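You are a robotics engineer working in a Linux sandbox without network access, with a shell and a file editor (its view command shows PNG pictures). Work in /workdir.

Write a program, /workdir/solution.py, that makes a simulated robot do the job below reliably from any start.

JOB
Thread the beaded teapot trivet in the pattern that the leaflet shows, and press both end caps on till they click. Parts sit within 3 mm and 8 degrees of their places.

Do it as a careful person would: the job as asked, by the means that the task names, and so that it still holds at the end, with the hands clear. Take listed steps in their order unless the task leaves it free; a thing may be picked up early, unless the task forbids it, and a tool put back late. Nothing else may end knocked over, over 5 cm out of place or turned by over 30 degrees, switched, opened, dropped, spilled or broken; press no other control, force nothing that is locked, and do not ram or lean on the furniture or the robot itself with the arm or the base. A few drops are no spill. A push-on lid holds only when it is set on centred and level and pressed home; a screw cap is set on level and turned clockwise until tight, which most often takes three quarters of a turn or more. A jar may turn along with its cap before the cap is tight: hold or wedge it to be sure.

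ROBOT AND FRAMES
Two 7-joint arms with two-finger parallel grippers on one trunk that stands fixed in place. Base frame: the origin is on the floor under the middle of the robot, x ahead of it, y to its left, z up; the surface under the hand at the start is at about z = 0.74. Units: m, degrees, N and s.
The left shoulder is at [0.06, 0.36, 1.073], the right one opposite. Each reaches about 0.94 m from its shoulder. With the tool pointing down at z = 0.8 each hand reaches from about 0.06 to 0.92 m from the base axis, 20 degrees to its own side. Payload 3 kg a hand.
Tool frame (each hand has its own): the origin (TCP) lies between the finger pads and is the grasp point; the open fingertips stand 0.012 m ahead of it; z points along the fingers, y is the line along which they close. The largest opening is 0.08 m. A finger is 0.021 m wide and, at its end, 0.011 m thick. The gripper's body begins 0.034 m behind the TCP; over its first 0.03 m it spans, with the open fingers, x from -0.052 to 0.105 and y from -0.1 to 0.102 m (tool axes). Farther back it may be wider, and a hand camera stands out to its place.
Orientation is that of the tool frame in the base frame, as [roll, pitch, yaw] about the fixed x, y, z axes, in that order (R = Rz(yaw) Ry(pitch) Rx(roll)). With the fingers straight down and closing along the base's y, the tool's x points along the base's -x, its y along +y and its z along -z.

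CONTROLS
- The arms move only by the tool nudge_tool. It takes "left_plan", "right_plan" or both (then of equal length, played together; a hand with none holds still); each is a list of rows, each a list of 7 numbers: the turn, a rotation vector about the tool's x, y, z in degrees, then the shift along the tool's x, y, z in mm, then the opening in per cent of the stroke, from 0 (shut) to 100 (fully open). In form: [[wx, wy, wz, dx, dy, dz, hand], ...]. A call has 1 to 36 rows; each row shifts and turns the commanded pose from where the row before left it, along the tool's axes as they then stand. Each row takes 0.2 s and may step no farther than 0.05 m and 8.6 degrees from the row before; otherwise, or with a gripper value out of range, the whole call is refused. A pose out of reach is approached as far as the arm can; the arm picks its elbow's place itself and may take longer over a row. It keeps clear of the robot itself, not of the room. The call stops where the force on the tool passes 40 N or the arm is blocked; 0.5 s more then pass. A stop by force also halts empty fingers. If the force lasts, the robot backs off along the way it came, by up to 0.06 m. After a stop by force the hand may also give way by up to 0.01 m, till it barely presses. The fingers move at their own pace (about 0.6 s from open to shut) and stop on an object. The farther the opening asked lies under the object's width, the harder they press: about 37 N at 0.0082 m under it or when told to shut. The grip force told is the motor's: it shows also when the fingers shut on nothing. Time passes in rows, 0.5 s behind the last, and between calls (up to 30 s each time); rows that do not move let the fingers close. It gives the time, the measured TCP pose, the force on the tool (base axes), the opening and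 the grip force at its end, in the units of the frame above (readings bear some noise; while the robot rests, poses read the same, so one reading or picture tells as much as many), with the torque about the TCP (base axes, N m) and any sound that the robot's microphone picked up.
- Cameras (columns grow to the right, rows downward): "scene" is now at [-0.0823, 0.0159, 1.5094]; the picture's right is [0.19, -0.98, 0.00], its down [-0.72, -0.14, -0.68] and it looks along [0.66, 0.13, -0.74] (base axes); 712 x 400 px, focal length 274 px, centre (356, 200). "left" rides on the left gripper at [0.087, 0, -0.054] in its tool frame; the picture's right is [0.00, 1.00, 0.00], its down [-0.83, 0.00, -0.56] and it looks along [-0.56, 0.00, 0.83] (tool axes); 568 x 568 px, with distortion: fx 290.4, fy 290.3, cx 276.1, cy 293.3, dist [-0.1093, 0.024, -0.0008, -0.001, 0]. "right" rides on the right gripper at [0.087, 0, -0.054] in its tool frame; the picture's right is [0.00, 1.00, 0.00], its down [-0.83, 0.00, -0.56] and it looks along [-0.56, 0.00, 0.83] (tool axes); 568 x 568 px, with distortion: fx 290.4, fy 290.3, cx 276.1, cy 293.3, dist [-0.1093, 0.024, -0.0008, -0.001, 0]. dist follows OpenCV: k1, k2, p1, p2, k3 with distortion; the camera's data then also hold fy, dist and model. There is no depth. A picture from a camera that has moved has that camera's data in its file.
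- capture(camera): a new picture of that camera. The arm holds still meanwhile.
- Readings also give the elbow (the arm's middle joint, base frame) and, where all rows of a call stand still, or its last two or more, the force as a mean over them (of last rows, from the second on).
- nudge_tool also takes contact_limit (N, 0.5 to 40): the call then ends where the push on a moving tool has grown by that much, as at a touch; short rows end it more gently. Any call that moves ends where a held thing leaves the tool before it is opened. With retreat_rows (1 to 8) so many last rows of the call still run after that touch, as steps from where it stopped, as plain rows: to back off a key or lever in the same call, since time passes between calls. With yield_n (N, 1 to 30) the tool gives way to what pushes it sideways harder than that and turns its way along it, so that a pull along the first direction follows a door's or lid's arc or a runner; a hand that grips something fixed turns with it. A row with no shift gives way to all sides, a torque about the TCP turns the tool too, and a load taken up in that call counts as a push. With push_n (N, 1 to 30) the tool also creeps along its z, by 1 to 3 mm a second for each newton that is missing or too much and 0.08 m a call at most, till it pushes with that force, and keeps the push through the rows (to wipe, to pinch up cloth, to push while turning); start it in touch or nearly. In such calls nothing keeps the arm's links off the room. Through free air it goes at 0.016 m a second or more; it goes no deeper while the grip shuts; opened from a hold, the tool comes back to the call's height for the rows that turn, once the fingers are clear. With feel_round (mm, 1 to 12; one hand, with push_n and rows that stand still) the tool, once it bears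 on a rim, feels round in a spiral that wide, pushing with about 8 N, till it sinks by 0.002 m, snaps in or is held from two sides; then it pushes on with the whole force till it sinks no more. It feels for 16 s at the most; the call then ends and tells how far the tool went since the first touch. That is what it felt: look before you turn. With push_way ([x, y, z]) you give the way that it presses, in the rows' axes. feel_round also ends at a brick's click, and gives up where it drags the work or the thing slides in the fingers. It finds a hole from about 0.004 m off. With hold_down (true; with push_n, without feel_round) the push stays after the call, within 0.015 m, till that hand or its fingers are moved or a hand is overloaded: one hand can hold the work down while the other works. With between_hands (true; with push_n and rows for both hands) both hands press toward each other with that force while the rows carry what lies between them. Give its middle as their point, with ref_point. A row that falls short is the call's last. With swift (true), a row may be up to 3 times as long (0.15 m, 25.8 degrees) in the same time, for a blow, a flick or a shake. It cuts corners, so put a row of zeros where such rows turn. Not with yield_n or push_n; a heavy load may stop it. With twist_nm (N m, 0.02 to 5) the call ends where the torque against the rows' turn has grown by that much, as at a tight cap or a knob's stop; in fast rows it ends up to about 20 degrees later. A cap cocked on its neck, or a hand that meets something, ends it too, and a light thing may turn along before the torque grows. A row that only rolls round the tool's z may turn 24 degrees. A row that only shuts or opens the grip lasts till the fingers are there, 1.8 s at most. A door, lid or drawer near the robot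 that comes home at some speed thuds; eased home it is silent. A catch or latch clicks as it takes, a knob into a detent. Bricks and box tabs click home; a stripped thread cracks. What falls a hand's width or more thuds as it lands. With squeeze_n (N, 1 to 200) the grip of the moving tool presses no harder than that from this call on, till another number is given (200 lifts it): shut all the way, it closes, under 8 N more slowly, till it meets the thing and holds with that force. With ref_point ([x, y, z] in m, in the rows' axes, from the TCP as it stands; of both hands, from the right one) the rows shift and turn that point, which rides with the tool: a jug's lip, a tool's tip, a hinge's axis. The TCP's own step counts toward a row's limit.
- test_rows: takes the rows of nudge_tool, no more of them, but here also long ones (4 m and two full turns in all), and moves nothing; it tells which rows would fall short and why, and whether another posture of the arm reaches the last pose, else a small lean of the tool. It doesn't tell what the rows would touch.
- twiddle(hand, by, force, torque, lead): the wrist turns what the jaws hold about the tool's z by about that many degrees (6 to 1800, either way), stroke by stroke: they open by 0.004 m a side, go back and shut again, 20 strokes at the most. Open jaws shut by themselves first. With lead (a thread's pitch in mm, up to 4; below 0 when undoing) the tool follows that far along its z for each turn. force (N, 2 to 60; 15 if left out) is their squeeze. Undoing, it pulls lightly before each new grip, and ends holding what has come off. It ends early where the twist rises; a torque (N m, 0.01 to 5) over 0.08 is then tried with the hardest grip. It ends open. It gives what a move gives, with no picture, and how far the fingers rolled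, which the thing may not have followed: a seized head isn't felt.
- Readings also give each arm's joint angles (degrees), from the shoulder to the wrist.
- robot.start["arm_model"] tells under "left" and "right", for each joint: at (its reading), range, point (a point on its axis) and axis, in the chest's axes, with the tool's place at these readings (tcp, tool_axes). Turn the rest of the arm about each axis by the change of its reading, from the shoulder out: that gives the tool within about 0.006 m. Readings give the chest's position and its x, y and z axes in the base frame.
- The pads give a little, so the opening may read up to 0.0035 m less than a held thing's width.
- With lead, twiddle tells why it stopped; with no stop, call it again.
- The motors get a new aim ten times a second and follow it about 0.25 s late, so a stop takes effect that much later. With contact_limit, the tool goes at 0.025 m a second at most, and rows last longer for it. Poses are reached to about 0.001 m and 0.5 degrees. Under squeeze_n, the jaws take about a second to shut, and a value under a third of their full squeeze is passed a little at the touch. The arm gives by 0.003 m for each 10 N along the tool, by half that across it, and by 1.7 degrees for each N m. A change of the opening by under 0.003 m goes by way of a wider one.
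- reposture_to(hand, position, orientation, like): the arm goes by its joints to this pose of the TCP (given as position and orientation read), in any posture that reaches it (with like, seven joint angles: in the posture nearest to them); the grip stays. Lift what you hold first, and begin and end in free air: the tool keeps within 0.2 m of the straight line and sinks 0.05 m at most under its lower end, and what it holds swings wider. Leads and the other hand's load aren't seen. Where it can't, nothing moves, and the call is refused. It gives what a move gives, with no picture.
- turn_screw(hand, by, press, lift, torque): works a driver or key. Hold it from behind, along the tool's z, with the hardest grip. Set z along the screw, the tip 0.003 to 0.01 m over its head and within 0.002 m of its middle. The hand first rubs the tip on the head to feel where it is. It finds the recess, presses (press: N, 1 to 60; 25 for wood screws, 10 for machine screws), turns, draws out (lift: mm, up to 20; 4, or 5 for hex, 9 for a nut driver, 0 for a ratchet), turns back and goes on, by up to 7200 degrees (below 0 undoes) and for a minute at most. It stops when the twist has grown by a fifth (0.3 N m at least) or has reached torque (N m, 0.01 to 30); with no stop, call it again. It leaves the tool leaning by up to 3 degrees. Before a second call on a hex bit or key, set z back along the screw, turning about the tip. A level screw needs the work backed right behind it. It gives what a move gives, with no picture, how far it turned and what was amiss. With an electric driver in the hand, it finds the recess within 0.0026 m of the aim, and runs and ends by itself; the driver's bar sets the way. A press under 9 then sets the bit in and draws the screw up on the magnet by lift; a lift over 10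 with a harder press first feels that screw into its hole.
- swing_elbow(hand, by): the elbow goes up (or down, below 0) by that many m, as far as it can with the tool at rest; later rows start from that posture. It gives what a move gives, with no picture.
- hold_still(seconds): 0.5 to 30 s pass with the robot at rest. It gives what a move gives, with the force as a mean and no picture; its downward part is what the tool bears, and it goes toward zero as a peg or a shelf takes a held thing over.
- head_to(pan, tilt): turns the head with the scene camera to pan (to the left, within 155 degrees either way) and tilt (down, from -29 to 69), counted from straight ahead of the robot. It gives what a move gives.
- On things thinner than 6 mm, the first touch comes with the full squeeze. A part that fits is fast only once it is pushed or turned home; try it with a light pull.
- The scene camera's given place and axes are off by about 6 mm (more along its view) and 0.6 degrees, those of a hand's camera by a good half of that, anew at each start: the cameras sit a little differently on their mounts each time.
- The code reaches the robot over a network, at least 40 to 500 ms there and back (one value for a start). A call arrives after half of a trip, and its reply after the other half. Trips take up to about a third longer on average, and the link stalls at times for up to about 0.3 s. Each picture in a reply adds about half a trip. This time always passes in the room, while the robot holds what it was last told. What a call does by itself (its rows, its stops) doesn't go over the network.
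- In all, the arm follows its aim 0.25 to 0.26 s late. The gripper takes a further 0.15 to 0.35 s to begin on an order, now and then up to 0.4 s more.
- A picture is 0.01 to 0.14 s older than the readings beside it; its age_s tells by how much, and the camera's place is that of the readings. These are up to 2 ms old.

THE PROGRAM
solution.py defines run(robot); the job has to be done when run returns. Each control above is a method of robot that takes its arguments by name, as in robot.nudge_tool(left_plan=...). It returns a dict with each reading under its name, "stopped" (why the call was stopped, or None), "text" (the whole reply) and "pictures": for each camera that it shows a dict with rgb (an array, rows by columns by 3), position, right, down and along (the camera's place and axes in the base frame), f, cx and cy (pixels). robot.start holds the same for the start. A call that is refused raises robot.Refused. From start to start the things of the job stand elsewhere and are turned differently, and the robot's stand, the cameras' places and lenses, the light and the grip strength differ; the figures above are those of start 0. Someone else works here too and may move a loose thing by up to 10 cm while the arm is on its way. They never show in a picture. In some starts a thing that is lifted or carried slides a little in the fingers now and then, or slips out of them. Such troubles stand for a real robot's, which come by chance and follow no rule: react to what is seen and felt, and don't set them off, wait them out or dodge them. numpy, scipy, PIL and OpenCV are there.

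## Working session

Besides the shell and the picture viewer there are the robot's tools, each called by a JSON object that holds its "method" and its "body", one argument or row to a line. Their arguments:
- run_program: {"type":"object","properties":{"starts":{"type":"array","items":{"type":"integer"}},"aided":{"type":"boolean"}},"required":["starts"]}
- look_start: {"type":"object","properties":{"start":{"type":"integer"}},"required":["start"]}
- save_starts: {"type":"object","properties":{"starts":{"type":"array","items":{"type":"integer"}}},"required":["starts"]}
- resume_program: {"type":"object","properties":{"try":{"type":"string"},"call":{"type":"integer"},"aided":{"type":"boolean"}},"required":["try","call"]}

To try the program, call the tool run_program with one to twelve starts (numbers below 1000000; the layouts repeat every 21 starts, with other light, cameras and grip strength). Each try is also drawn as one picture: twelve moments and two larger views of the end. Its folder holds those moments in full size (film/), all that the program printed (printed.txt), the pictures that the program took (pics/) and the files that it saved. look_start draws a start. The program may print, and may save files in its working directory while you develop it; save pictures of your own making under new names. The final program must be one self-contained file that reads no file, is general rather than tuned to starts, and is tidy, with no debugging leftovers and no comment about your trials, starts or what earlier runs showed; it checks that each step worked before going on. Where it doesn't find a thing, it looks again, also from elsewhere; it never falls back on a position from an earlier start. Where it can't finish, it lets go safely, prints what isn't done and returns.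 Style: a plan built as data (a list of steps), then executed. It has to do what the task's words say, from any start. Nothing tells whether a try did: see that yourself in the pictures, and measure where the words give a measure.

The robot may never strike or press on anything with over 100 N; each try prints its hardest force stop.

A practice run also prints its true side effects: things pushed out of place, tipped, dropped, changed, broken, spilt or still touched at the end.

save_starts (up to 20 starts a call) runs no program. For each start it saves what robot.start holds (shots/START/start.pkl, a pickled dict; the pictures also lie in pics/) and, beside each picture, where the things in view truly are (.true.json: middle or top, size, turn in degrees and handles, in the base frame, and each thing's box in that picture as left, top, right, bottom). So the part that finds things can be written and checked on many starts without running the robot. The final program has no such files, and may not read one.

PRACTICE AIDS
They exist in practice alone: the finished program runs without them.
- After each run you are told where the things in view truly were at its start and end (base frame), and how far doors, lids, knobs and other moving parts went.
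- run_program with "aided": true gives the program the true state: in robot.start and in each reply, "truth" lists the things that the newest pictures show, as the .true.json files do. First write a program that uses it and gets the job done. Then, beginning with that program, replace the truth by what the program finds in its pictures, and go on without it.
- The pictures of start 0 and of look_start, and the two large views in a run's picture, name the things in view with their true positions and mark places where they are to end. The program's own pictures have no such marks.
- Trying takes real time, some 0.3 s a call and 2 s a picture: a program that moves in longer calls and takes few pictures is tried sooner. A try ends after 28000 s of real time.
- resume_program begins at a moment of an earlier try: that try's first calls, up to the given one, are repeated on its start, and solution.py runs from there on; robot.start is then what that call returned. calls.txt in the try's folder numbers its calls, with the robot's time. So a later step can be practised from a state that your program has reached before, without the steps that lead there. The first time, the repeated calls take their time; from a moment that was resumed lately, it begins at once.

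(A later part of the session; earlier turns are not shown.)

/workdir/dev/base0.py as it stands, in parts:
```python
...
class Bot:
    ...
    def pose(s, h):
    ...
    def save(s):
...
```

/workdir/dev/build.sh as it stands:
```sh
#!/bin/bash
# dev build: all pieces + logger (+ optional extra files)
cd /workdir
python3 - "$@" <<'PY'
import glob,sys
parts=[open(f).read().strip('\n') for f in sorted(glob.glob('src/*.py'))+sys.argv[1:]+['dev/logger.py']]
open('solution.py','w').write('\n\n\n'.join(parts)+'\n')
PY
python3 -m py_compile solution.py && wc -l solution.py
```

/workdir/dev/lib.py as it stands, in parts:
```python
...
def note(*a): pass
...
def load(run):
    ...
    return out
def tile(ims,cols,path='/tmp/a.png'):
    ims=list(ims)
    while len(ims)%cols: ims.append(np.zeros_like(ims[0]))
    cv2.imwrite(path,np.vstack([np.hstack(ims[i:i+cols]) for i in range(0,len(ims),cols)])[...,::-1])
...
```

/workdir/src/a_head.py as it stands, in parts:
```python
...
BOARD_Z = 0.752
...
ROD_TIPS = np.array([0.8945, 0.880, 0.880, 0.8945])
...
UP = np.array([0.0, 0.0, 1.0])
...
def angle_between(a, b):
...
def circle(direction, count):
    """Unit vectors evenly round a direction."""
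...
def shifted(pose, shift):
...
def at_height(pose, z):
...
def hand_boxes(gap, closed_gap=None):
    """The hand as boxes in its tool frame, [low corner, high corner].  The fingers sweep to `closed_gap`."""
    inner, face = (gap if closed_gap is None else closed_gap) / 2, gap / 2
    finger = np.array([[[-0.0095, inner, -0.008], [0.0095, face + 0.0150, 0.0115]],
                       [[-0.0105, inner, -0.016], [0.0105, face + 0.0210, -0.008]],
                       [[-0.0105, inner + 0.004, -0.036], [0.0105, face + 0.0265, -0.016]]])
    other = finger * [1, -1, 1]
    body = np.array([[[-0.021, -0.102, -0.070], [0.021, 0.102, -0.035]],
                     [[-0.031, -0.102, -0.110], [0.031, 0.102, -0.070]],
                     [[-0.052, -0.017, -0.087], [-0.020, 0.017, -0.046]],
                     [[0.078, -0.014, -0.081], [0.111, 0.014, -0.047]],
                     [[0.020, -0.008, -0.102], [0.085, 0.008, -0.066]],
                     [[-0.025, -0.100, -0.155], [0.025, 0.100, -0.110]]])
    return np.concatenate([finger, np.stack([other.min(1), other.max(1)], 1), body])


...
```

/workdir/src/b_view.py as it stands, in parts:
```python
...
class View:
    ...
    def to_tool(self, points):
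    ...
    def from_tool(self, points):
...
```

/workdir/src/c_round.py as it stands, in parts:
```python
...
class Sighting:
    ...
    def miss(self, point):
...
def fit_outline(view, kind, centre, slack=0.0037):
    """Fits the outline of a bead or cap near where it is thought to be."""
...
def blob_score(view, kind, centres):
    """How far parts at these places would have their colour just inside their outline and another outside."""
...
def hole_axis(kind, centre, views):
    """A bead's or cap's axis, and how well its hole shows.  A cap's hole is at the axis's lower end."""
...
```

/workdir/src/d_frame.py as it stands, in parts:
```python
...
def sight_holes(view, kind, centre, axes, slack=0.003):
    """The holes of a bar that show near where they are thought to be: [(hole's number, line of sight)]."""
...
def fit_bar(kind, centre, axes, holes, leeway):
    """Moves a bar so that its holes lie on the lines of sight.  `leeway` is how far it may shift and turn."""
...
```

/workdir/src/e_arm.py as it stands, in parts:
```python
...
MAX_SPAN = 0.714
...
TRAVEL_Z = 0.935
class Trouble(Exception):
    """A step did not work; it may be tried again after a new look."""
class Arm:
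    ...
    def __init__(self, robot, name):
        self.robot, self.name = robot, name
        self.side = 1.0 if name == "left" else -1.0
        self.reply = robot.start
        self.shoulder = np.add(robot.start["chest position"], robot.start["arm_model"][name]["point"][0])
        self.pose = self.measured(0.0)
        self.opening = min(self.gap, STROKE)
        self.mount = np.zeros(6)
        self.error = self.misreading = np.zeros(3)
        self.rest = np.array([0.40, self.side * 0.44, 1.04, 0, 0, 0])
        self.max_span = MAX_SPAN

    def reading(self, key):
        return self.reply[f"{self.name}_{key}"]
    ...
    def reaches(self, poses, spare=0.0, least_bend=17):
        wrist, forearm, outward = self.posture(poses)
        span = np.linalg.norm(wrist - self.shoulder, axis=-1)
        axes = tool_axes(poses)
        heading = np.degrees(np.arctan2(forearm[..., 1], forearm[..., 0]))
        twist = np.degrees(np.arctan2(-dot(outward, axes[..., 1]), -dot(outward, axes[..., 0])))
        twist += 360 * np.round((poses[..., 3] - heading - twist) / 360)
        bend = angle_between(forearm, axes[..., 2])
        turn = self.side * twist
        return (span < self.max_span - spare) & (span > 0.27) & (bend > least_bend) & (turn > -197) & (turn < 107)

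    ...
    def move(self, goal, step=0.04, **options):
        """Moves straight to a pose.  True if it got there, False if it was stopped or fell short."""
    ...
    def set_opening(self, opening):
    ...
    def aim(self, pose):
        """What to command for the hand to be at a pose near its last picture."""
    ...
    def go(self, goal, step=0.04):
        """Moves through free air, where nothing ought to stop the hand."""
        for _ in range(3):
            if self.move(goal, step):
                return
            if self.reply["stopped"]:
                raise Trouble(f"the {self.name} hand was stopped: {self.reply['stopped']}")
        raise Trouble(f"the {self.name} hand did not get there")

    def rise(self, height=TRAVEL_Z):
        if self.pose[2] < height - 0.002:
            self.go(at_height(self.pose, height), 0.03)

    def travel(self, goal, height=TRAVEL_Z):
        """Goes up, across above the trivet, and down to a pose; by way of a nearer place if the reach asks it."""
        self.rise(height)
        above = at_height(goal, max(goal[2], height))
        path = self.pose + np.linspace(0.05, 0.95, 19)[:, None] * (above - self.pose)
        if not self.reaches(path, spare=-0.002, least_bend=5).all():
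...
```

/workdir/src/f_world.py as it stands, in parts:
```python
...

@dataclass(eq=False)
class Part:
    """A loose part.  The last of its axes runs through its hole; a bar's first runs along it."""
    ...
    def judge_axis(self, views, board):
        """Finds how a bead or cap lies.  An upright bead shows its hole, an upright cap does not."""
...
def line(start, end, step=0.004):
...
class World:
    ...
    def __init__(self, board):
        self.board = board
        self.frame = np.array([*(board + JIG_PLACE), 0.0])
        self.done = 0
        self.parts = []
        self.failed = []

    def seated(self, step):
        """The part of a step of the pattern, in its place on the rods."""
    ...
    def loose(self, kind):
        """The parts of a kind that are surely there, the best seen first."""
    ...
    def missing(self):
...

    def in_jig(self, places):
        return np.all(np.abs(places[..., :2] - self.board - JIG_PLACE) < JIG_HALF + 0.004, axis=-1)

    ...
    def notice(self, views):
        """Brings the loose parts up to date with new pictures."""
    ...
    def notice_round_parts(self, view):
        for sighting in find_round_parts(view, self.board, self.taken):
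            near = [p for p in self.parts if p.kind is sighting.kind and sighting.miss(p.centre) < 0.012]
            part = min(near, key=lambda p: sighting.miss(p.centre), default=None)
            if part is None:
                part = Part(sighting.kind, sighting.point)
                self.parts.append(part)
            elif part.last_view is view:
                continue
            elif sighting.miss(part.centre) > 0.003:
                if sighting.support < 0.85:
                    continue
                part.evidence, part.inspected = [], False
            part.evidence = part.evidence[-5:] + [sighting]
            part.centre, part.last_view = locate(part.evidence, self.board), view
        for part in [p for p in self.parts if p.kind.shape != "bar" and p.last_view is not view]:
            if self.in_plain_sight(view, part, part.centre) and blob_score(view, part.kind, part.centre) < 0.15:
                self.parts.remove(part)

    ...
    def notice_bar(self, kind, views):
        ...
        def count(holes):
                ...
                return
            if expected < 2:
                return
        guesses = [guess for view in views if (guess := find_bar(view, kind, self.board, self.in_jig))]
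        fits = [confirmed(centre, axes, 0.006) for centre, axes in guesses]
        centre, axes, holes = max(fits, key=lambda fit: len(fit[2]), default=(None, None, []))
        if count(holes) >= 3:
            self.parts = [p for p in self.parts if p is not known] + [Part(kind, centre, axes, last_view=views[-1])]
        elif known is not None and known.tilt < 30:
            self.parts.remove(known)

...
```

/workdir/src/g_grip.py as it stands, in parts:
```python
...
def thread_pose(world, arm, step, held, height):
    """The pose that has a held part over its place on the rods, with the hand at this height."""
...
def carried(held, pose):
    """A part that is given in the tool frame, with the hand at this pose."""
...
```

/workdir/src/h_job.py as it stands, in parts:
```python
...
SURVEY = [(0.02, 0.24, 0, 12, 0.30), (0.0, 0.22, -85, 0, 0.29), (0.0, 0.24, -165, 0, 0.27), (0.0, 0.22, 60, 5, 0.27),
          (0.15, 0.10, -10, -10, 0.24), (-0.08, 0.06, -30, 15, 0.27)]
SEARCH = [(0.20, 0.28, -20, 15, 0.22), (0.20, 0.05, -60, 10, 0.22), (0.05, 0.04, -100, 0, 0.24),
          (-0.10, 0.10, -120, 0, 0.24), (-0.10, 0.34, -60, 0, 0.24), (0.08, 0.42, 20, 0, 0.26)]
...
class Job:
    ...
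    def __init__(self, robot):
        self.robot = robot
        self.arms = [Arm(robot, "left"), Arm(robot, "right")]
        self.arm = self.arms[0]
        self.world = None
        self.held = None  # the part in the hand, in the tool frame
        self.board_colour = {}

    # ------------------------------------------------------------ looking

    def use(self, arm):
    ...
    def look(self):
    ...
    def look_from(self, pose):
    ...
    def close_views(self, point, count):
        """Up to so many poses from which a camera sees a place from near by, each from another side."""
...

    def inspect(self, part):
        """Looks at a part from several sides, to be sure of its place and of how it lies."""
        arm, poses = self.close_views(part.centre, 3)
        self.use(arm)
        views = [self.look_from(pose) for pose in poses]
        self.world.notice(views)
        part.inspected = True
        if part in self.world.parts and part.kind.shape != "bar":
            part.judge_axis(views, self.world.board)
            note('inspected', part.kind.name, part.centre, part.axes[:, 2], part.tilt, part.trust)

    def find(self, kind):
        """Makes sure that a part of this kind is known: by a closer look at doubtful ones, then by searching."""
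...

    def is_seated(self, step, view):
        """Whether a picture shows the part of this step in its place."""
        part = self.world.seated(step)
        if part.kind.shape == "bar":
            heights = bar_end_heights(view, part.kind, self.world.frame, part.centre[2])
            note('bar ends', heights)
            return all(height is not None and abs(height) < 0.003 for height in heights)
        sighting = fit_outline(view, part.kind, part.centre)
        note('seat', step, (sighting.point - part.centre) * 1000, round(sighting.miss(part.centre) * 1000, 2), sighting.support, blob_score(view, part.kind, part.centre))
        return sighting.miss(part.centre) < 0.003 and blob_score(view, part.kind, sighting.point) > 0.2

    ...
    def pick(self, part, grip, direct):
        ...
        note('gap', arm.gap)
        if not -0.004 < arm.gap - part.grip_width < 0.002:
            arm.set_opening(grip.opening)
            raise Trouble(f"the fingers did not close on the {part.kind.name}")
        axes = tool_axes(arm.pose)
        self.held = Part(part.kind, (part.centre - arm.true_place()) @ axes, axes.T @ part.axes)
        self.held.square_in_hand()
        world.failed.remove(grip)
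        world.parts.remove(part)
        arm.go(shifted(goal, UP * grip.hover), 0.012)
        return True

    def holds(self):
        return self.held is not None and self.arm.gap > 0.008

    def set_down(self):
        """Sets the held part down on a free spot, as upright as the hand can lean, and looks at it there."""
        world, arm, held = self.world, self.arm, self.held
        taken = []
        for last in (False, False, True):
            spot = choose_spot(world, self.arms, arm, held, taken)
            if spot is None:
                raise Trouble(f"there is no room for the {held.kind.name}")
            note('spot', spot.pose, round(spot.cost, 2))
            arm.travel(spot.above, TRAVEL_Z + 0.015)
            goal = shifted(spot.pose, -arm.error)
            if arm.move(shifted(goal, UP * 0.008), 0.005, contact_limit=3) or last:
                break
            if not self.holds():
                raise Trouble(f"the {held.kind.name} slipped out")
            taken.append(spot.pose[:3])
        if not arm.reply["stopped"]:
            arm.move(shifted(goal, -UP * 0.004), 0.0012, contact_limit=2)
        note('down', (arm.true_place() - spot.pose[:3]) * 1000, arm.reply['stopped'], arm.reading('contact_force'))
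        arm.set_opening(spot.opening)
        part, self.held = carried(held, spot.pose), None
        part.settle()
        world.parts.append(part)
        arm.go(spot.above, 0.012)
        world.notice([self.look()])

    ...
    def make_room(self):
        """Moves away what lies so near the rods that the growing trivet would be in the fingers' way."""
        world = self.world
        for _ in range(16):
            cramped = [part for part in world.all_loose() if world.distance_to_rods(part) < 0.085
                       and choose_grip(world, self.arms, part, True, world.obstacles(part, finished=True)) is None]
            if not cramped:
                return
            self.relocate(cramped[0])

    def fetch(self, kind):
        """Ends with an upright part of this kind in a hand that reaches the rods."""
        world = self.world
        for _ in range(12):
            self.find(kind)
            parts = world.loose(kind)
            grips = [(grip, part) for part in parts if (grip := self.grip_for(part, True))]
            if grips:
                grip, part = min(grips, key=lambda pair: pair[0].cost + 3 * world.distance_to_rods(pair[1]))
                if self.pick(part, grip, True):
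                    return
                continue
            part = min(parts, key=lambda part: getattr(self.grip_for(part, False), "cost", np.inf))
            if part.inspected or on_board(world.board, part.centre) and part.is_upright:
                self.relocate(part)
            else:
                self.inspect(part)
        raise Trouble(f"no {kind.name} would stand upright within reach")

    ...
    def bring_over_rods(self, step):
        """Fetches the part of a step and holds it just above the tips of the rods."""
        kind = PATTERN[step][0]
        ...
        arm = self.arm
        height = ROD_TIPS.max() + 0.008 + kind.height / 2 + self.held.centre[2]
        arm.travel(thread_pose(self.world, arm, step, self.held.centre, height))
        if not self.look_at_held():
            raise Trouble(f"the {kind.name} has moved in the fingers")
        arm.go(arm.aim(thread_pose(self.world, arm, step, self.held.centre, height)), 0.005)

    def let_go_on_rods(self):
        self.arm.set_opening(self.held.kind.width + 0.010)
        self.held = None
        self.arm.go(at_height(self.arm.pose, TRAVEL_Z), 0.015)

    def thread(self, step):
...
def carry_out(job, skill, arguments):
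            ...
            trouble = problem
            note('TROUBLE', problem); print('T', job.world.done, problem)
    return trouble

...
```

{"method": "run_program", "body": {
  "starts": [7,28,49,70,91,112],
  "aided": true
}}

```text
start 7: the program ran to its end; ended at 282 s after 136 calls; force stops 0; side effects: none; picture: runs/013_start7/film.png
truly, at the start (base frame, m): large red bead middle [0.691, -0.137, 0.763], turned 37.0 degrees; large cream bead middle [0.802, -0.116, 0.763], turned 25.0 degrees; large cream bead middle [0.551, -0.322, 0.763], turned 167.0 degrees; large red bead middle [0.757, 0.269, 0.763], turned 23.0 degrees; large black bead middle [0.705, -0.184, 0.763], turned -102.0 degrees; large green bead middle [0.635, 0.302, 0.763], turned -136.0 degrees; large green bead middle [0.761, -0.211, 0.763], turned 139.0 degrees; large black bead middle [0.697, -0.256, 0.763], turned -135.0 degrees; large black bead middle [0.502, 0.426, 0.763], turned 34.0 degrees; large green bead middle [0.662, 0.391, 0.763], turned -114.0 degrees; large green bead middle [0.634, 0.241, 0.763], turned -134.0 degrees; large black bead middle [0.57, 0.383, 0.763], turned -37.0 degrees; large red bead middle [0.699, -0.086, 0.763], turned -98.0 degrees; large cream bead middle [0.807, 0.257, 0.763], turned -87.0 degrees; large cream bead middle [0.739, 0.321, 0.763], turned 114.0 degrees; large red bead middle [0.656, -0.192, 0.763], turned -86.0 degrees
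truly, at the end (base frame, m): large red bead middle [0.691, -0.137, 0.763], turned 37.0 degrees; large cream bead middle [0.802, -0.116, 0.763], turned 25.0 degrees; large cream bead middle [0.551, -0.322, 0.763], turned 167.0 degrees; large red bead middle [0.757, 0.269, 0.763], turned 23.0 degrees; large black bead middle [0.705, -0.184, 0.763], turned -102.0 degrees; large green bead middle [0.635, 0.302, 0.763], turned -136.0 degrees; large green bead middle [0.761, -0.211, 0.763], turned 139.0 degrees; large black bead middle [0.697, -0.256, 0.763], turned -135.0 degrees; large black bead middle [0.502, 0.426, 0.763], turned 34.0 degrees; large green bead middle [0.662, 0.391, 0.763], turned -114.0 degrees; large green bead middle [0.634, 0.241, 0.763], turned -134.0 degrees; large black bead middle [0.57, 0.383, 0.763], turned -37.0 degrees; large red bead middle [0.699, -0.086, 0.763], turned -98.0 degrees; large cream bead middle [0.807, 0.257, 0.763], turned -87.0 degrees; large cream bead middle [0.739, 0.321, 0.763], turned 114.0 degrees; large red bead middle [0.656, -0.192, 0.763], turned -86.0 degrees
calls 136 pics 0 real s 187 cpu 1

start 28: the program ran to its end; ended at 296 s after 136 calls; force stops 0; side effects: none; picture: runs/013_start28/film.png
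truly, at the start (base frame, m): large red bead middle [0.691, -0.137, 0.763], turned 37.0 degrees; large cream bead middle [0.802, -0.116, 0.763], turned 25.0 degrees; large cream bead middle [0.551, -0.322, 0.763], turned 167.0 degrees; large red bead middle [0.757, 0.269, 0.763], turned 23.0 degrees; large black bead middle [0.705, -0.184, 0.763], turned -103.0 degrees; large green bead middle [0.635, 0.302, 0.763], turned -136.0 degrees; large green bead middle [0.761, -0.211, 0.763], turned 139.0 degrees; large black bead middle [0.697, -0.256, 0.763], turned -135.0 degrees; large black bead middle [0.502, 0.426, 0.763], turned 34.0 degrees; large green bead middle [0.662, 0.391, 0.763], turned -114.0 degrees; large green bead middle [0.634, 0.241, 0.763], turned -135.0 degrees; large black bead middle [0.57, 0.383, 0.763], turned -37.0 degrees; large red bead middle [0.699, -0.086, 0.763], turned -98.0 degrees; large cream bead middle [0.807, 0.257, 0.763], turned -87.0 degrees; large cream bead middle [0.739, 0.321, 0.763], turned 114.0 degrees; large red bead middle [0.656, -0.192, 0.763], turned -86.0 degrees
truly, at the end (base frame, m): large red bead middle [0.691, -0.137, 0.763], turned 37.0 degrees; large cream bead middle [0.802, -0.116, 0.763], turned 25.0 degrees; large cream bead middle [0.551, -0.322, 0.763], turned 167.0 degrees; large red bead middle [0.757, 0.269, 0.763], turned 23.0 degrees; large black bead middle [0.705, -0.184, 0.763], turned -102.0 degrees; large green bead middle [0.635, 0.302, 0.763], turned -136.0 degrees; large green bead middle [0.761, -0.211, 0.763], turned 139.0 degrees; large black bead middle [0.697, -0.256, 0.763], turned -135.0 degrees; large black bead middle [0.502, 0.426, 0.763], turned 34.0 degrees; large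 green bead middle [0.662, 0.391, 0.763], turned -114.0 degrees; large green bead middle [0.634, 0.241, 0.763], turned -134.0 degrees; large black bead middle [0.57, 0.383, 0.763], turned -37.0 degrees; large red bead middle [0.699, -0.086, 0.763], turned -98.0 degrees; large cream bead middle [0.807, 0.257, 0.763], turned -87.0 degrees; large cream bead middle [0.739, 0.321, 0.763], turned 114.0 degrees; large red bead middle [0.656, -0.192, 0.763], turned -86.0 degrees
calls 136 pics 0 real s 201 cpu 1

start 49: the program ran to its end; ended at 278 s after 136 calls; force stops 0; side effects: none; picture: runs/013_start49/film.png
truly, at the start (base frame, m): large red bead middle [0.691, -0.137, 0.763], turned 37.0 degrees; large cream bead middle [0.802, -0.116, 0.763], turned 25.0 degrees; large cream bead middle [0.551, -0.322, 0.763], turned 167.0 degrees; large red bead middle [0.757, 0.269, 0.763], turned 23.0 degrees; large black bead middle [0.705, -0.184, 0.763], turned -102.0 degrees; large green bead middle [0.635, 0.302, 0.763], turned -136.0 degrees; large green bead middle [0.761, -0.211, 0.763], turned 139.0 degrees; large black bead middle [0.697, -0.256, 0.763], turned -135.0 degrees; large black bead middle [0.502, 0.426, 0.763], turned 34.0 degrees; large green bead middle [0.662, 0.391, 0.763], turned -114.0 degrees; large green bead middle [0.634, 0.241, 0.763], turned -134.0 degrees; large black bead middle [0.57, 0.383, 0.763], turned -37.0 degrees; large red bead middle [0.699, -0.086, 0.763], turned -98.0 degrees; large cream bead middle [0.807, 0.257, 0.763], turned -87.0 degrees; large cream bead middle [0.739, 0.321, 0.763], turned 114.0 degrees; large red bead middle [0.656, -0.192, 0.763], turned -86.0 degrees
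truly, at the end (base frame, m): large red bead middle [0.691, -0.137, 0.763], turned 37.0 degrees; large cream bead middle [0.802, -0.116, 0.763], turned 25.0 degrees; large cream bead middle [0.551, -0.322, 0.763], turned 167.0 degrees; large red bead middle [0.757, 0.269, 0.763], turned 23.0 degrees; large black bead middle [0.705, -0.184, 0.763], turned -102.0 degrees; large green bead middle [0.635, 0.302, 0.763], turned -136.0 degrees; large green bead middle [0.761, -0.211, 0.763], turned 139.0 degrees; large black bead middle [0.697, -0.256, 0.763], turned -135.0 degrees; large black bead middle [0.502, 0.426, 0.763], turned 34.0 degrees; large green bead middle [0.662, 0.391, 0.763], turned -114.0 degrees; large green bead middle [0.634, 0.241, 0.763], turned -134.0 degrees; large black bead middle [0.57, 0.383, 0.763], turned -37.0 degrees; large red bead middle [0.699, -0.086, 0.763], turned -98.0 degrees; large cream bead middle [0.807, 0.257, 0.763], turned -87.0 degrees; large cream bead middle [0.739, 0.321, 0.763], turned 114.0 degrees; large red bead middle [0.656, -0.192, 0.763], turned -86.0 degrees
calls 136 pics 0 real s 188 cpu 1

start 70: the program ran to its end; ended at 324 s after 136 calls; force stops 0; side effects: none; picture: runs/013_start70/film.png
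truly, at the start (base frame, m): large red bead middle [0.691, -0.137, 0.763], turned 37.0 degrees; large cream bead middle [0.802, -0.116, 0.763], turned 25.0 degrees; large cream bead middle [0.551, -0.322, 0.763], turned 167.0 degrees; large red bead middle [0.757, 0.269, 0.763], turned 23.0 degrees; large black bead middle [0.705, -0.184, 0.763], turned -102.0 degrees; large green bead middle [0.635, 0.302, 0.763], turned -136.0 degrees; large green bead middle [0.761, -0.211, 0.763], turned 139.0 degrees; large black bead middle [0.697, -0.256, 0.763], turned -135.0 degrees; large black bead middle [0.502, 0.426, 0.763], turned 34.0 degrees; large green bead middle [0.662, 0.391, 0.763], turned -114.0 degrees; large green bead middle [0.634, 0.241, 0.763], turned -134.0 degrees; large black bead middle [0.57, 0.383, 0.763], turned -37.0 degrees; large red bead middle [0.699, -0.086, 0.763], turned -98.0 degrees; large cream bead middle [0.807, 0.257, 0.763], turned -87.0 degrees; large cream bead middle [0.739, 0.321, 0.763], turned 114.0 degrees; large red bead middle [0.656, -0.192, 0.763], turned -86.0 degrees
truly, at the end (base frame, m): large red bead middle [0.691, -0.137, 0.763], turned 37.0 degrees; large cream bead middle [0.802, -0.116, 0.763], turned 25.0 degrees; large cream bead middle [0.551, -0.322, 0.763], turned 167.0 degrees; large red bead middle [0.757, 0.269, 0.763], turned 23.0 degrees; large black bead middle [0.705, -0.184, 0.763], turned -102.0 degrees; large green bead middle [0.635, 0.302, 0.763], turned -136.0 degrees; large green bead middle [0.761, -0.211, 0.763], turned 139.0 degrees; large black bead middle [0.697, -0.256, 0.763], turned -135.0 degrees; large black bead middle [0.502, 0.426, 0.763], turned 34.0 degrees; large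 green bead middle [0.662, 0.391, 0.763], turned -114.0 degrees; large green bead middle [0.634, 0.241, 0.763], turned -134.0 degrees; large black bead middle [0.57, 0.383, 0.763], turned -37.0 degrees; large red bead middle [0.699, -0.086, 0.763], turned -98.0 degrees; large cream bead middle [0.807, 0.257, 0.763], turned -87.0 degrees; large cream bead middle [0.739, 0.321, 0.763], turned 114.0 degrees; large red bead middle [0.656, -0.192, 0.763], turned -86.0 degrees
calls 136 pics 0 real s 211 cpu 1

start 91: the program ran to its end; ended at 329 s after 136 calls; force stops 0; side effects: none; picture: runs/013_start91/film.png
truly, at the start (base frame, m): large red bead middle [0.691, -0.137, 0.763], turned 37.0 degrees; large cream bead middle [0.802, -0.116, 0.763], turned 25.0 degrees; large cream bead middle [0.551, -0.322, 0.763], turned 167.0 degrees; large red bead middle [0.757, 0.269, 0.763], turned 23.0 degrees; large black bead middle [0.705, -0.184, 0.763], turned -103.0 degrees; large green bead middle [0.635, 0.302, 0.763], turned -136.0 degrees; large green bead middle [0.761, -0.211, 0.763], turned 139.0 degrees; large black bead middle [0.697, -0.256, 0.763], turned -135.0 degrees; large black bead middle [0.502, 0.426, 0.763], turned 34.0 degrees; large green bead middle [0.662, 0.391, 0.763], turned -114.0 degrees; large green bead middle [0.634, 0.241, 0.763], turned -135.0 degrees; large black bead middle [0.57, 0.383, 0.763], turned -37.0 degrees; large red bead middle [0.699, -0.086, 0.763], turned -98.0 degrees; large cream bead middle [0.807, 0.257, 0.763], turned -87.0 degrees; large cream bead middle [0.739, 0.321, 0.763], turned 114.0 degrees; large red bead middle [0.656, -0.192, 0.763], turned -86.0 degrees
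truly, at the end (base frame, m): large red bead middle [0.691, -0.137, 0.763], turned 37.0 degrees; large cream bead middle [0.802, -0.116, 0.763], turned 25.0 degrees; large cream bead middle [0.551, -0.322, 0.763], turned 167.0 degrees; large red bead middle [0.757, 0.269, 0.763], turned 23.0 degrees; large black bead middle [0.705, -0.184, 0.763], turned -102.0 degrees; large green bead middle [0.635, 0.302, 0.763], turned -136.0 degrees; large green bead middle [0.761, -0.211, 0.763], turned 139.0 degrees; large black bead middle [0.697, -0.256, 0.763], turned -135.0 degrees; large black bead middle [0.502, 0.426, 0.763], turned 34.0 degrees; large green bead middle [0.662, 0.391, 0.763], turned -114.0 degrees; large green bead middle [0.634, 0.241, 0.763], turned -134.0 degrees; large black bead middle [0.57, 0.383, 0.763], turned -37.0 degrees; large red bead middle [0.699, -0.086, 0.763], turned -98.0 degrees; large cream bead middle [0.807, 0.257, 0.763], turned -87.0 degrees; large cream bead middle [0.739, 0.321, 0.763], turned 114.0 degrees; large red bead middle [0.656, -0.192, 0.763], turned -86.0 degrees
calls 136 pics 0 real s 211 cpu 1

start 112: the program ran to its end; ended at 306 s after 136 calls; force stops 0; side effects: none; picture: runs/013_start112/film.png
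truly, at the start (base frame, m): large red bead middle [0.691, -0.137, 0.763], turned 37.0 degrees; large cream bead middle [0.802, -0.116, 0.763], turned 25.0 degrees; large cream bead middle [0.551, -0.322, 0.763], turned 167.0 degrees; large red bead middle [0.757, 0.269, 0.763], turned 23.0 degrees; large black bead middle [0.705, -0.184, 0.763], turned -102.0 degrees; large green bead middle [0.635, 0.302, 0.763], turned -136.0 degrees; large green bead middle [0.761, -0.211, 0.763], turned 139.0 degrees; large black bead middle [0.697, -0.256, 0.763], turned -135.0 degrees; large black bead middle [0.502, 0.426, 0.763], turned 34.0 degrees; large green bead middle [0.662, 0.391, 0.763], turned -114.0 degrees; large green bead middle [0.634, 0.241, 0.763], turned -134.0 degrees; large black bead middle [0.57, 0.383, 0.763], turned -37.0 degrees; large red bead middle [0.699, -0.086, 0.763], turned -98.0 degrees; large cream bead middle [0.807, 0.257, 0.763], turned -87.0 degrees; large cream bead middle [0.739, 0.321, 0.763], turned 114.0 degrees; large red bead middle [0.656, -0.192, 0.763], turned -86.0 degrees
truly, at the end (base frame, m): large red bead middle [0.691, -0.137, 0.763], turned 37.0 degrees; large cream bead middle [0.802, -0.116, 0.763], turned 25.0 degrees; large cream bead middle [0.551, -0.322, 0.763], turned 167.0 degrees; large red bead middle [0.757, 0.269, 0.763], turned 23.0 degrees; large black bead middle [0.705, -0.184, 0.763], turned -102.0 degrees; large green bead middle [0.635, 0.302, 0.763], turned -136.0 degrees; large green bead middle [0.761, -0.211, 0.763], turned 139.0 degrees; large black bead middle [0.697, -0.256, 0.763], turned -135.0 degrees; large black bead middle [0.502, 0.426, 0.763], turned 34.0 degrees; large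 green bead middle [0.662, 0.391, 0.763], turned -114.0 degrees; large green bead middle [0.634, 0.241, 0.763], turned -134.0 degrees; large black bead middle [0.57, 0.383, 0.763], turned -37.0 degrees; large red bead middle [0.699, -0.086, 0.763], turned -98.0 degrees; large cream bead middle [0.807, 0.257, 0.763], turned -87.0 degrees; large cream bead middle [0.739, 0.321, 0.763], turned 114.0 degrees; large red bead middle [0.656, -0.192, 0.763], turned -86.0 degrees
calls 136 pics 0 real s 207 cpu 1
```

```bash
cd /workdir; cat > /tmp/t.py <<'EOF'
import glob,numpy as np,cv2
P=np.array([[float(v) for v in l.split()[2:]] for f in glob.glob('runs/013_*/notes.txt') for l in open(f) if l.split()[1:2]==['P']])
print(P.shape); np.save('dev/probes.npy',P)
im=np.full((1300,1700,3),255,np.uint8)
S=7; f=lambda x,y:(int(850+y*S),int(850-x*S))
for v in range(-120,121,10):
    cv2.line(im,f(v,-120),f(v,120),(225,225,225) if v%50 else (160,160,160)); cv2.line(im,f(-70,v),f(120,v),(225,225,225) if v%50 else (160,160,160))
for yaw,x,y,z,ok in P:
    c=(0,160,0) if ok else (0,0,255) if z>-60 else (255,0,0)
    cv2.circle(im,f(x,y),3,c,-1); cv2.putText(im,'o' if ok else str(int(-z)),f(x,y+0.6),0,0.55,c,2)
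cv2.imwrite('/tmp/a.png',im)
EOF
python3 /tmp/t.py
```

```text
(252, 5)
```

View /tmp/a.png

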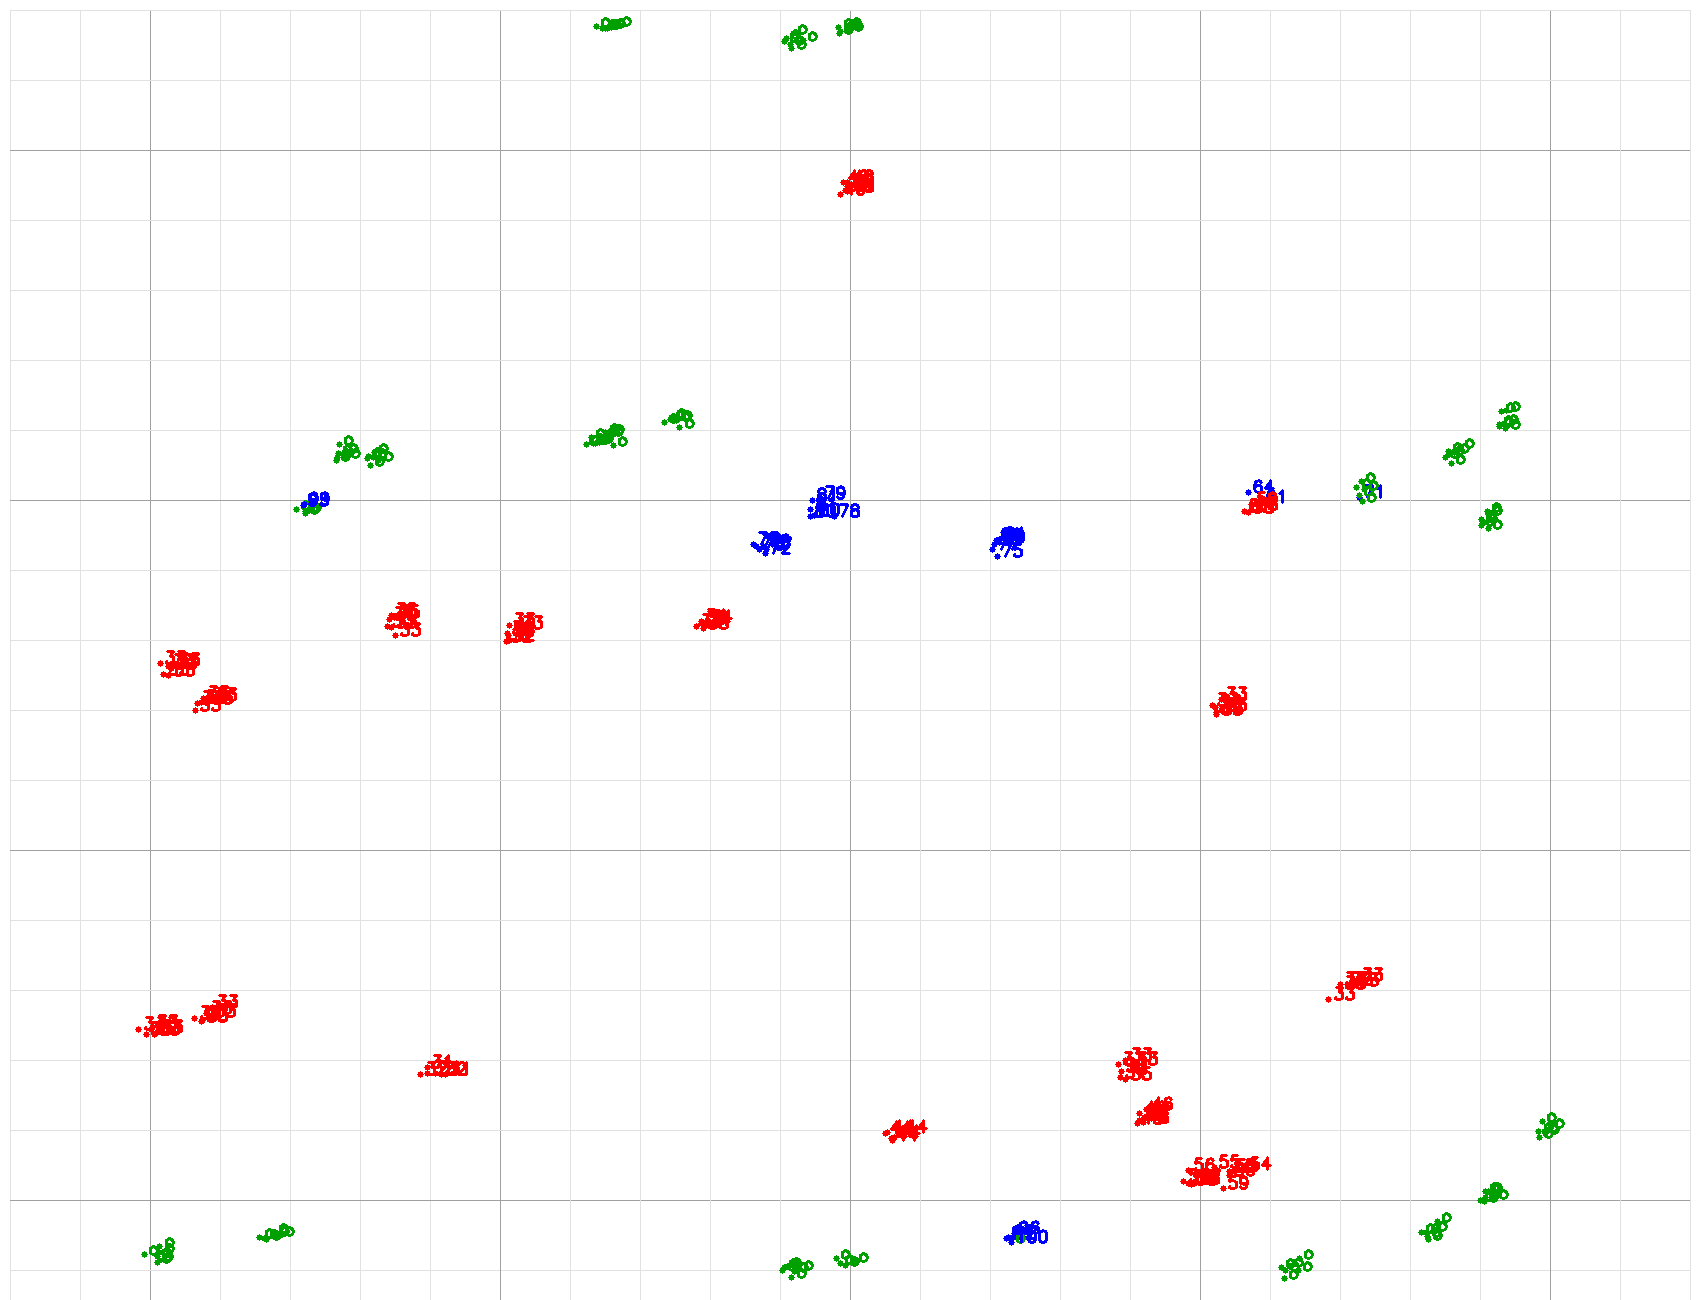

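```bash
cd /workdir && python3 - <<'EOF'
p='src/a_head.py'; s=open(p).read()
a=s.index("    body = np.array("); b=s.index("    return np.concatenate([finger")
s=s[:a]+'''    body = np.array([[[-0.032, -0.102, -0.050], [0.032, 0.102, -0.034]],
                     [[-0.040, -0.103, -0.110], [0.040, 0.103, -0.042]],
                     [[-0.051, -0.072, -0.110], [0.051, 0.072, -0.050]],
                     [[0.078, -0.016, -0.081], [0.111, 0.016, -0.046]],
                     [[0.020, -0.012, -0.105], [0.100, 0.012, -0.066]],
                     [[-0.035, -0.100, -0.155], [0.035, 0.100, -0.110]]])
'''+s[b:]
open(p,'w').write(s)
EOF
cat > /tmp/x.py <<'EOF'
def run(robot):
    n=lambda rows,**k: robot.nudge_tool(left_plan=rows,**k)
    cur=20
    for off in (0,20,20,40,-20,70,0):
        n([[0,0,0,(off-cur)/4,0,0,43]]*4); cur=off
        r=n([[0]*7]*2); g=r['left_finger_gap']
        r=n([[0,0,0,0,0,-10,0]]*5); robot.capture(camera='left'); print(off,g,r['left_finger_gap'],r['left_gripper_force'],r['left_position'])
        r=n([[0,0,0,0,0,5,0]]*10)
        r=n([[0,0,0,0,0,0,43]]*2)
EOF
cat /tmp/x.py dev/logger.py > solution.py
```

```text
(no output)
```

{"method": "resume_program", "body": {
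  "try": "010_start7",
  "call": 179,
  "aided": true
}}

```text
start 7: the program ran to its end; ended at 424 s after 42 calls; force stops 0; side effects: none; picture: runs/014_start7/film.png
truly, at the start (base frame, m): large red bead middle [0.691, -0.137, 0.763], turned 37.0 degrees; large cream bead middle [0.802, -0.116, 0.763], turned 25.0 degrees; large cream bead middle [0.551, -0.322, 0.763], turned 167.0 degrees; large red bead middle [0.757, 0.269, 0.763], turned 23.0 degrees; large black bead middle [0.705, -0.184, 0.763], turned -102.0 degrees; large green bead middle [0.635, 0.302, 0.763], turned -136.0 degrees; large green bead middle [0.761, -0.211, 0.763], turned 139.0 degrees; large black bead middle [0.697, -0.256, 0.763], turned -135.0 degrees; large black bead middle [0.502, 0.426, 0.763], turned 34.0 degrees; large green bead middle [0.662, 0.391, 0.763], turned -114.0 degrees; large green bead middle [0.634, 0.241, 0.763], turned -134.0 degrees; large black bead middle [0.57, 0.383, 0.763], turned -37.0 degrees; large red bead middle [0.699, -0.086, 0.763], turned -98.0 degrees; large cream bead middle [0.807, 0.257, 0.763], turned -87.0 degrees; large cream bead middle [0.739, 0.321, 0.763], turned 114.0 degrees; large red bead middle [0.656, -0.192, 0.763], turned -86.0 degrees
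truly, at the end (base frame, m): large red bead middle [0.691, -0.137, 0.763], turned 37.0 degrees; large cream bead middle [0.802, -0.116, 0.763], turned 25.0 degrees; large cream bead middle [0.551, -0.322, 0.763], turned 167.0 degrees; large red bead middle [0.605, 0.002, 0.779], turned 23.0 degrees; large black bead middle [0.604, 0.0, 0.801], turned -71.0 degrees; large green bead middle [0.605, 0.036, 0.801], turned -136.0 degrees; large green bead middle [0.761, -0.211, 0.763], turned 139.0 degrees; large black bead middle [0.697, -0.256, 0.763], turned -135.0 degrees; large black bead middle [0.502, 0.426, 0.763], turned 34.0 degrees; large green bead middle [0.604, 0.072, 0.801], turned -135.0 degrees; large black bead middle [0.604, 0.109, 0.801], turned -36.0 degrees; large cream bead middle [0.605, 0.038, 0.779], turned -47.0 degrees; large red bead middle [0.656, -0.192, 0.763], turned -86.0 degrees; thin pale bar middle [0.768, 0.019, 0.757], turned -87.0 degrees; thick dark bar middle [0.684, 0.18, 0.76], turned 168.0 degrees; wooden end cap middle [0.671, -0.026, 0.761], turned 69.0 degrees
0 0.0187 0.0187 44.0 [0.7687, 0.0153, 0.8174]
20 0.0189 0.0189 44.3 [0.7684, 0.0361, 0.8187]
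20 0.0188 0.0188 43.8 [0.7674, 0.0362, 0.8177]
40 0.0188 0.0 33.6 [0.7665, 0.0566, 0.8171]
-20 0.0186 0.0186 43.7 [0.7688, -0.0027, 0.8163]
70 0.0189 0.0189 44.5 [0.765, 0.0866, 0.8169]
0 0.0187 0.0187 43.9 [0.7684, 0.0169, 0.817]
calls 42 pics 7 real s 53 cpu 1
```

```bash
cd /workdir && python3 - <<'EOF'
exec(open('/workdir/dev/lib.py').read())
d,sh=load('014_start7')
tile([s['pic']['rgb'][0:500,164:404] for s in sh],7)
EOF
```

```text
(no output)
```

View /tmp/a.png

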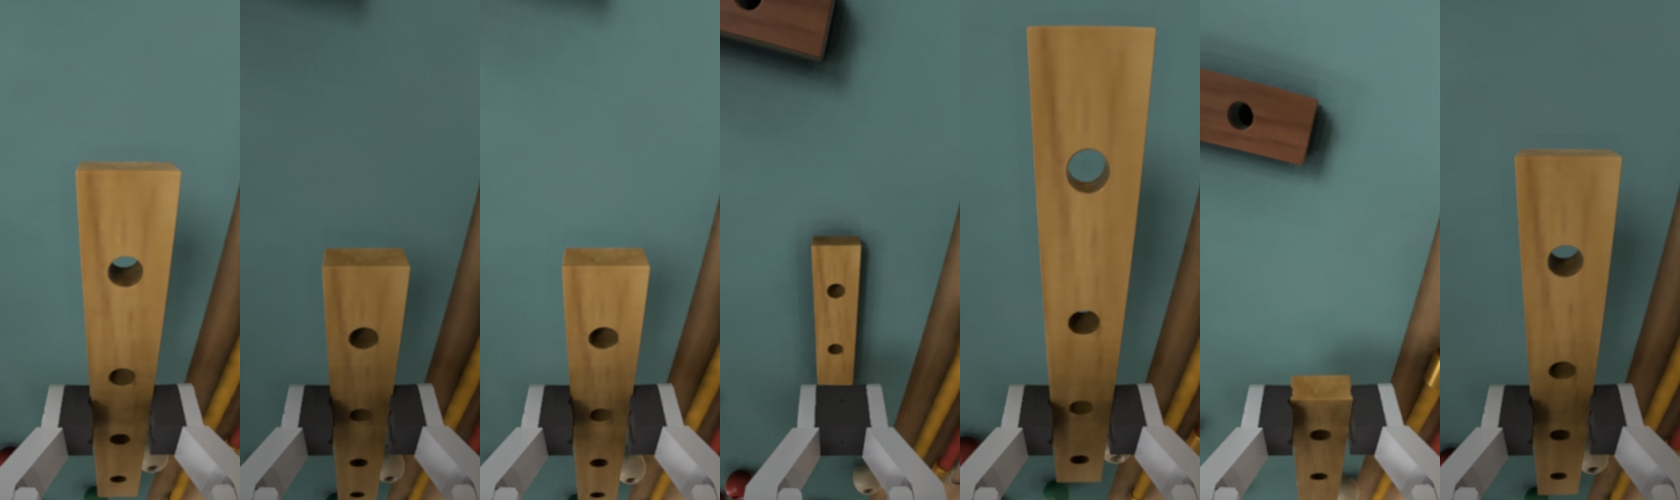

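```bash
cd /workdir && python3 - <<'EOF'
def sub(p,pairs):
    s=open(p).read()
    for a,b in pairs:
        assert s.count(a)==1,(p,a,s.count(a))
        s=s.replace(a,b)
    open(p,'w').write(s)
sub('src/g_grip.py',[("@dataclass\nclass Grip","@dataclass(eq=False)\nclass Grip")])
sub('src/e_arm.py',[
("        bend = angle_between(forearm, axes[..., 2])\n","        bend = angle_between(forearm, axes[..., 2]) + 14 * (axes[..., 2, 2] < -0.999)\n"),
("        self.max_span = MAX_SPAN\n","        self.max_span = MAX_SPAN\n        self.cruise = TRAVEL_Z\n"),
('''    def rise(self, height=TRAVEL_Z):
        if self.pose[2] < height - 0.002:
            self.go(at_height(self.pose, height), 0.03)

    def travel(self, goal, height=TRAVEL_Z):
        """Goes up, across above the trivet, and down to a pose; by way of a nearer place if the reach asks it."""
        self.rise(height)
        above = at_height(goal, max(goal[2], height))
''','''    def rise(self, step=0.03):
        if self.pose[2] < self.cruise - 0.003:
            self.go(at_height(self.pose, self.cruise), step)

    def travel(self, goal):
        """Goes up, across above the trivet, and down to a pose; by way of a nearer place if the reach asks it."""
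        self.rise()
        above = at_height(goal, max(goal[2], self.cruise))
'''),
("        raise Trouble(f\"the {self.name} hand did not get there\")","        self.max_span -= 0.002\n        raise Trouble(f\"the {self.name} hand did not get there\")"),
])
sub('src/f_world.py',[
("        self.failed = []\n","        self.failed = []\n        self.last_place = {}\n"),
("blob_score(view, part.kind, part.centre) < 0.15:\n                self.parts.remove(part)","blob_score(view, part.kind, part.centre) < 0.15:\n                self.forget(part)"),
("        elif known is not None and known.tilt < 30:\n            self.parts.remove(known)","        elif known is not None and known.tilt < 30:\n            self.forget(known)"),
("    def in_jig(self, places):","    def forget(self, part):\n        self.parts.remove(part)\n        self.last_place[part.kind] = part.centre\n\n    def in_jig(self, places):"),
])
s=open('src/h_job.py').read()
a=s.index("    def inspect(self, part):"); b=s.index("    def is_seated(")
s=s[:a]+'''    def look_round(self, point):
        arm, poses = self.close_views(point, 3)
        self.use(arm)
        views = [self.look_from(pose) for pose in poses]
        self.world.notice(views)
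        return views

    def inspect(self, part):
        """Looks at a part from several sides, to be sure of its place and of how it lies."""
        part.inspected = True
        views = self.look_round(part.centre)
        part.inspected = True
        if part in self.world.parts and part.kind.shape != "bar":
            part.judge_axis(views, self.world.board)
            note('inspected', part.kind.name, part.centre, part.axes[:, 2], part.tilt, part.trust)

    def search(self, kind):
        """Looks for missing parts of a kind: where one was last known, at doubtful ones, then all over the board."""
        world = self.world
        note('search', kind.name)
        if kind in world.last_place:
            self.look_round(world.last_place.pop(kind))
        arms = sorted(self.arms, key=lambda arm: arm.parked)
        for sweep in [None, *product((SEARCH, SURVEY), arms)]:
            if sweep is not None:
                world.notice(self.sweep(sweep[1], sweep[0]))
            for part in sorted(world.parts, key=lambda p: -p.trust):
                if part.kind is kind and part.trust <= 0.9 and not part.inspected and kind in world.missing():
                    self.inspect(part)
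            if kind not in world.missing():
                self.not_found.discard(kind)
                return
        self.not_found.add(kind)

    def take_stock(self, needed=None):
        """Searches for whatever is missing; again for a kind that was not found before, once it is needed."""
        for kind in self.world.missing():
            if kind not in self.not_found or kind is needed and not self.world.loose(kind):
                self.search(kind)
        if needed is not None and not self.world.loose(needed):
            raise Trouble(f"no {needed.name} is to be found")

    def look_at_held(self):
        """Measures how the part sits in the fingers, and objects if it has moved too far to be threaded."""
        held = self.held
        view = self.look()
        view.blockers = []
        centre, axes = view.from_tool(held.centre), view.tool_axes @ held.axes
        if held.kind.shape == "bar":
            holes = sight_holes(view, held.kind, centre, axes, 0.003)
            if holes:
                centre, axes, holes = fit_bar(held.kind, centre, axes, holes, np.array([0.002, 0.0005, 0.001, 2.0, 1.0]))
            steady = len(holes) >= 2 and angle_between(axes[:, 2], UP) < 2.5
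            note('held bar', held.centre * 1000, (view.to_tool(centre) - held.centre) * 1000, len(holes), angle_between(axes[:, 2], UP), axes[:, 0])
        else:
            sighting = fit_outline(view, held.kind, centre)
            distance = (centre - view.place) @ sighting.ray
            axis, score = hole_axis(held.kind, view.place + sighting.ray * distance, [view])
            steady = (sighting.support > 0.6 and sighting.miss(centre) < 0.0016 and abs(sighting.distance / distance - 0.98) < 0.06
                      and blob_score(view, held.kind, sighting.point) > 0.2 and (score < 0.25 or angle_between(axis, UP) < 17))
            note('held', held.kind.name, held.centre * 1000, 'miss', round(sighting.miss(centre) * 1000, 2), np.array([sighting.distance / distance, sighting.support, blob_score(view, held.kind, sighting.point), angle_between(axis, UP), score]))
            centre = view.place + sighting.ray * distance
        if not steady:
            raise Trouble(f"the {held.kind.name} has moved in the fingers")
        held.centre = view.to_tool(centre)

'''+s[b:]
open('src/h_job.py','w').write(s)
sub('src/h_job.py',[
("        self.board_colour = {}\n","        self.board_colour = {}\n        self.not_found = set()\n"),
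("        world.parts.remove(part)\n        arm.go(shifted(goal, UP * grip.hover), 0.012)\n        return True\n",
 "        world.parts.remove(part)\n        if part.kind.shape == \"bar\":\n            arm.cruise = TRAVEL_Z + 0.04 + 0.5 * abs(self.held.centre[0])\n        arm.go(shifted(goal, UP * grip.hover), 0.012)\n        return True\n"),
('''    def holds(self):
''','''    def release(self, opening):
        self.arm.set_opening(opening)
        self.held, self.arm.cruise = None, TRAVEL_Z

    def holds(self):
'''),
('''            arm.travel(spot.above, TRAVEL_Z + 0.015)
            goal = shifted(spot.pose, -arm.error)
            if arm.move(shifted(goal, UP * 0.008), 0.005, contact_limit=3) or last:
                break
            if not self.holds():
''','''            arm.travel(shifted(spot.above, UP * (arm.cruise - TRAVEL_Z)))
            goal = arm.aim(spot.pose)
            if arm.move(shifted(goal, UP * 0.012), 0.005, contact_limit=6 if held.kind.shape == "bar" else 3) or last:
                break
            if not self.holds():
'''),
("            arm.move(shifted(goal, -UP * 0.004), 0.0012, contact_limit=2)\n","            arm.move(shifted(goal, -UP * 0.004), 0.0015, contact_limit=5 if held.kind.shape == \"bar\" else 2.5)\n"),
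('''        arm.set_opening(spot.opening)
        part, self.held = carried(held, spot.pose), None
''','''        self.release(spot.opening)
        part = carried(held, spot.pose)
'''),
("        for _ in range(16):\n            cramped","        for _ in range(16):\n            self.take_stock()\n            cramped"),
("            self.find(kind)\n            parts","            self.take_stock(kind)\n            parts"),
('''        height = ROD_TIPS.max() + 0.008 + kind.height / 2 + self.held.centre[2]
        arm.travel(thread_pose(self.world, arm, step, self.held.centre, height))
        if not self.look_at_held():
            raise Trouble(f"the {kind.name} has moved in the fingers")
        arm.go(arm.aim(thread_pose(self.world, arm, step, self.held.centre, height)), 0.005)
''','''        arm.travel(thread_pose(self.world, arm, step, self.held.centre, arm.cruise))
        height = ROD_TIPS.max() + 0.008 + kind.height / 2 + self.held.centre[2]
        for _ in range(2 if kind.shape == "bar" else 1):
            self.look_at_held()
            if not arm.move(arm.aim(thread_pose(self.world, arm, step, self.held.centre, height)), 0.005, contact_limit=3):
                raise Trouble(f"the {kind.name} met something above the rods")
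'''),
('''        self.arm.set_opening(self.held.kind.width + 0.010)
        self.held = None
        self.arm.go(at_height(self.arm.pose, TRAVEL_Z), 0.015)
''','''        self.release(self.held.kind.width + 0.010)
        self.arm.rise(0.015)
'''),
('''        if not self.holds():
            self.held = None
        if arm.pose[2] < TRAVEL_Z - 0.002:
            arm.go(at_height(arm.pose, TRAVEL_Z), 0.012)
        if self.held is not None:
''','''        if self.held is not None and not self.holds():
            self.world.last_place[self.held.kind] = np.array([*arm.pose[:2], BOARD_Z + 0.01])
            self.held, arm.cruise = None, TRAVEL_Z
        arm.rise(0.012)
        if self.held is not None:
'''),
("note('TROUBLE', problem); print('T', job.world.done, problem)","note('TROUBLE', problem); print('T', job.world.done, str(problem)[:70])"),
])
EOF
dev/build.sh
```

```text
1715 solution.py
```

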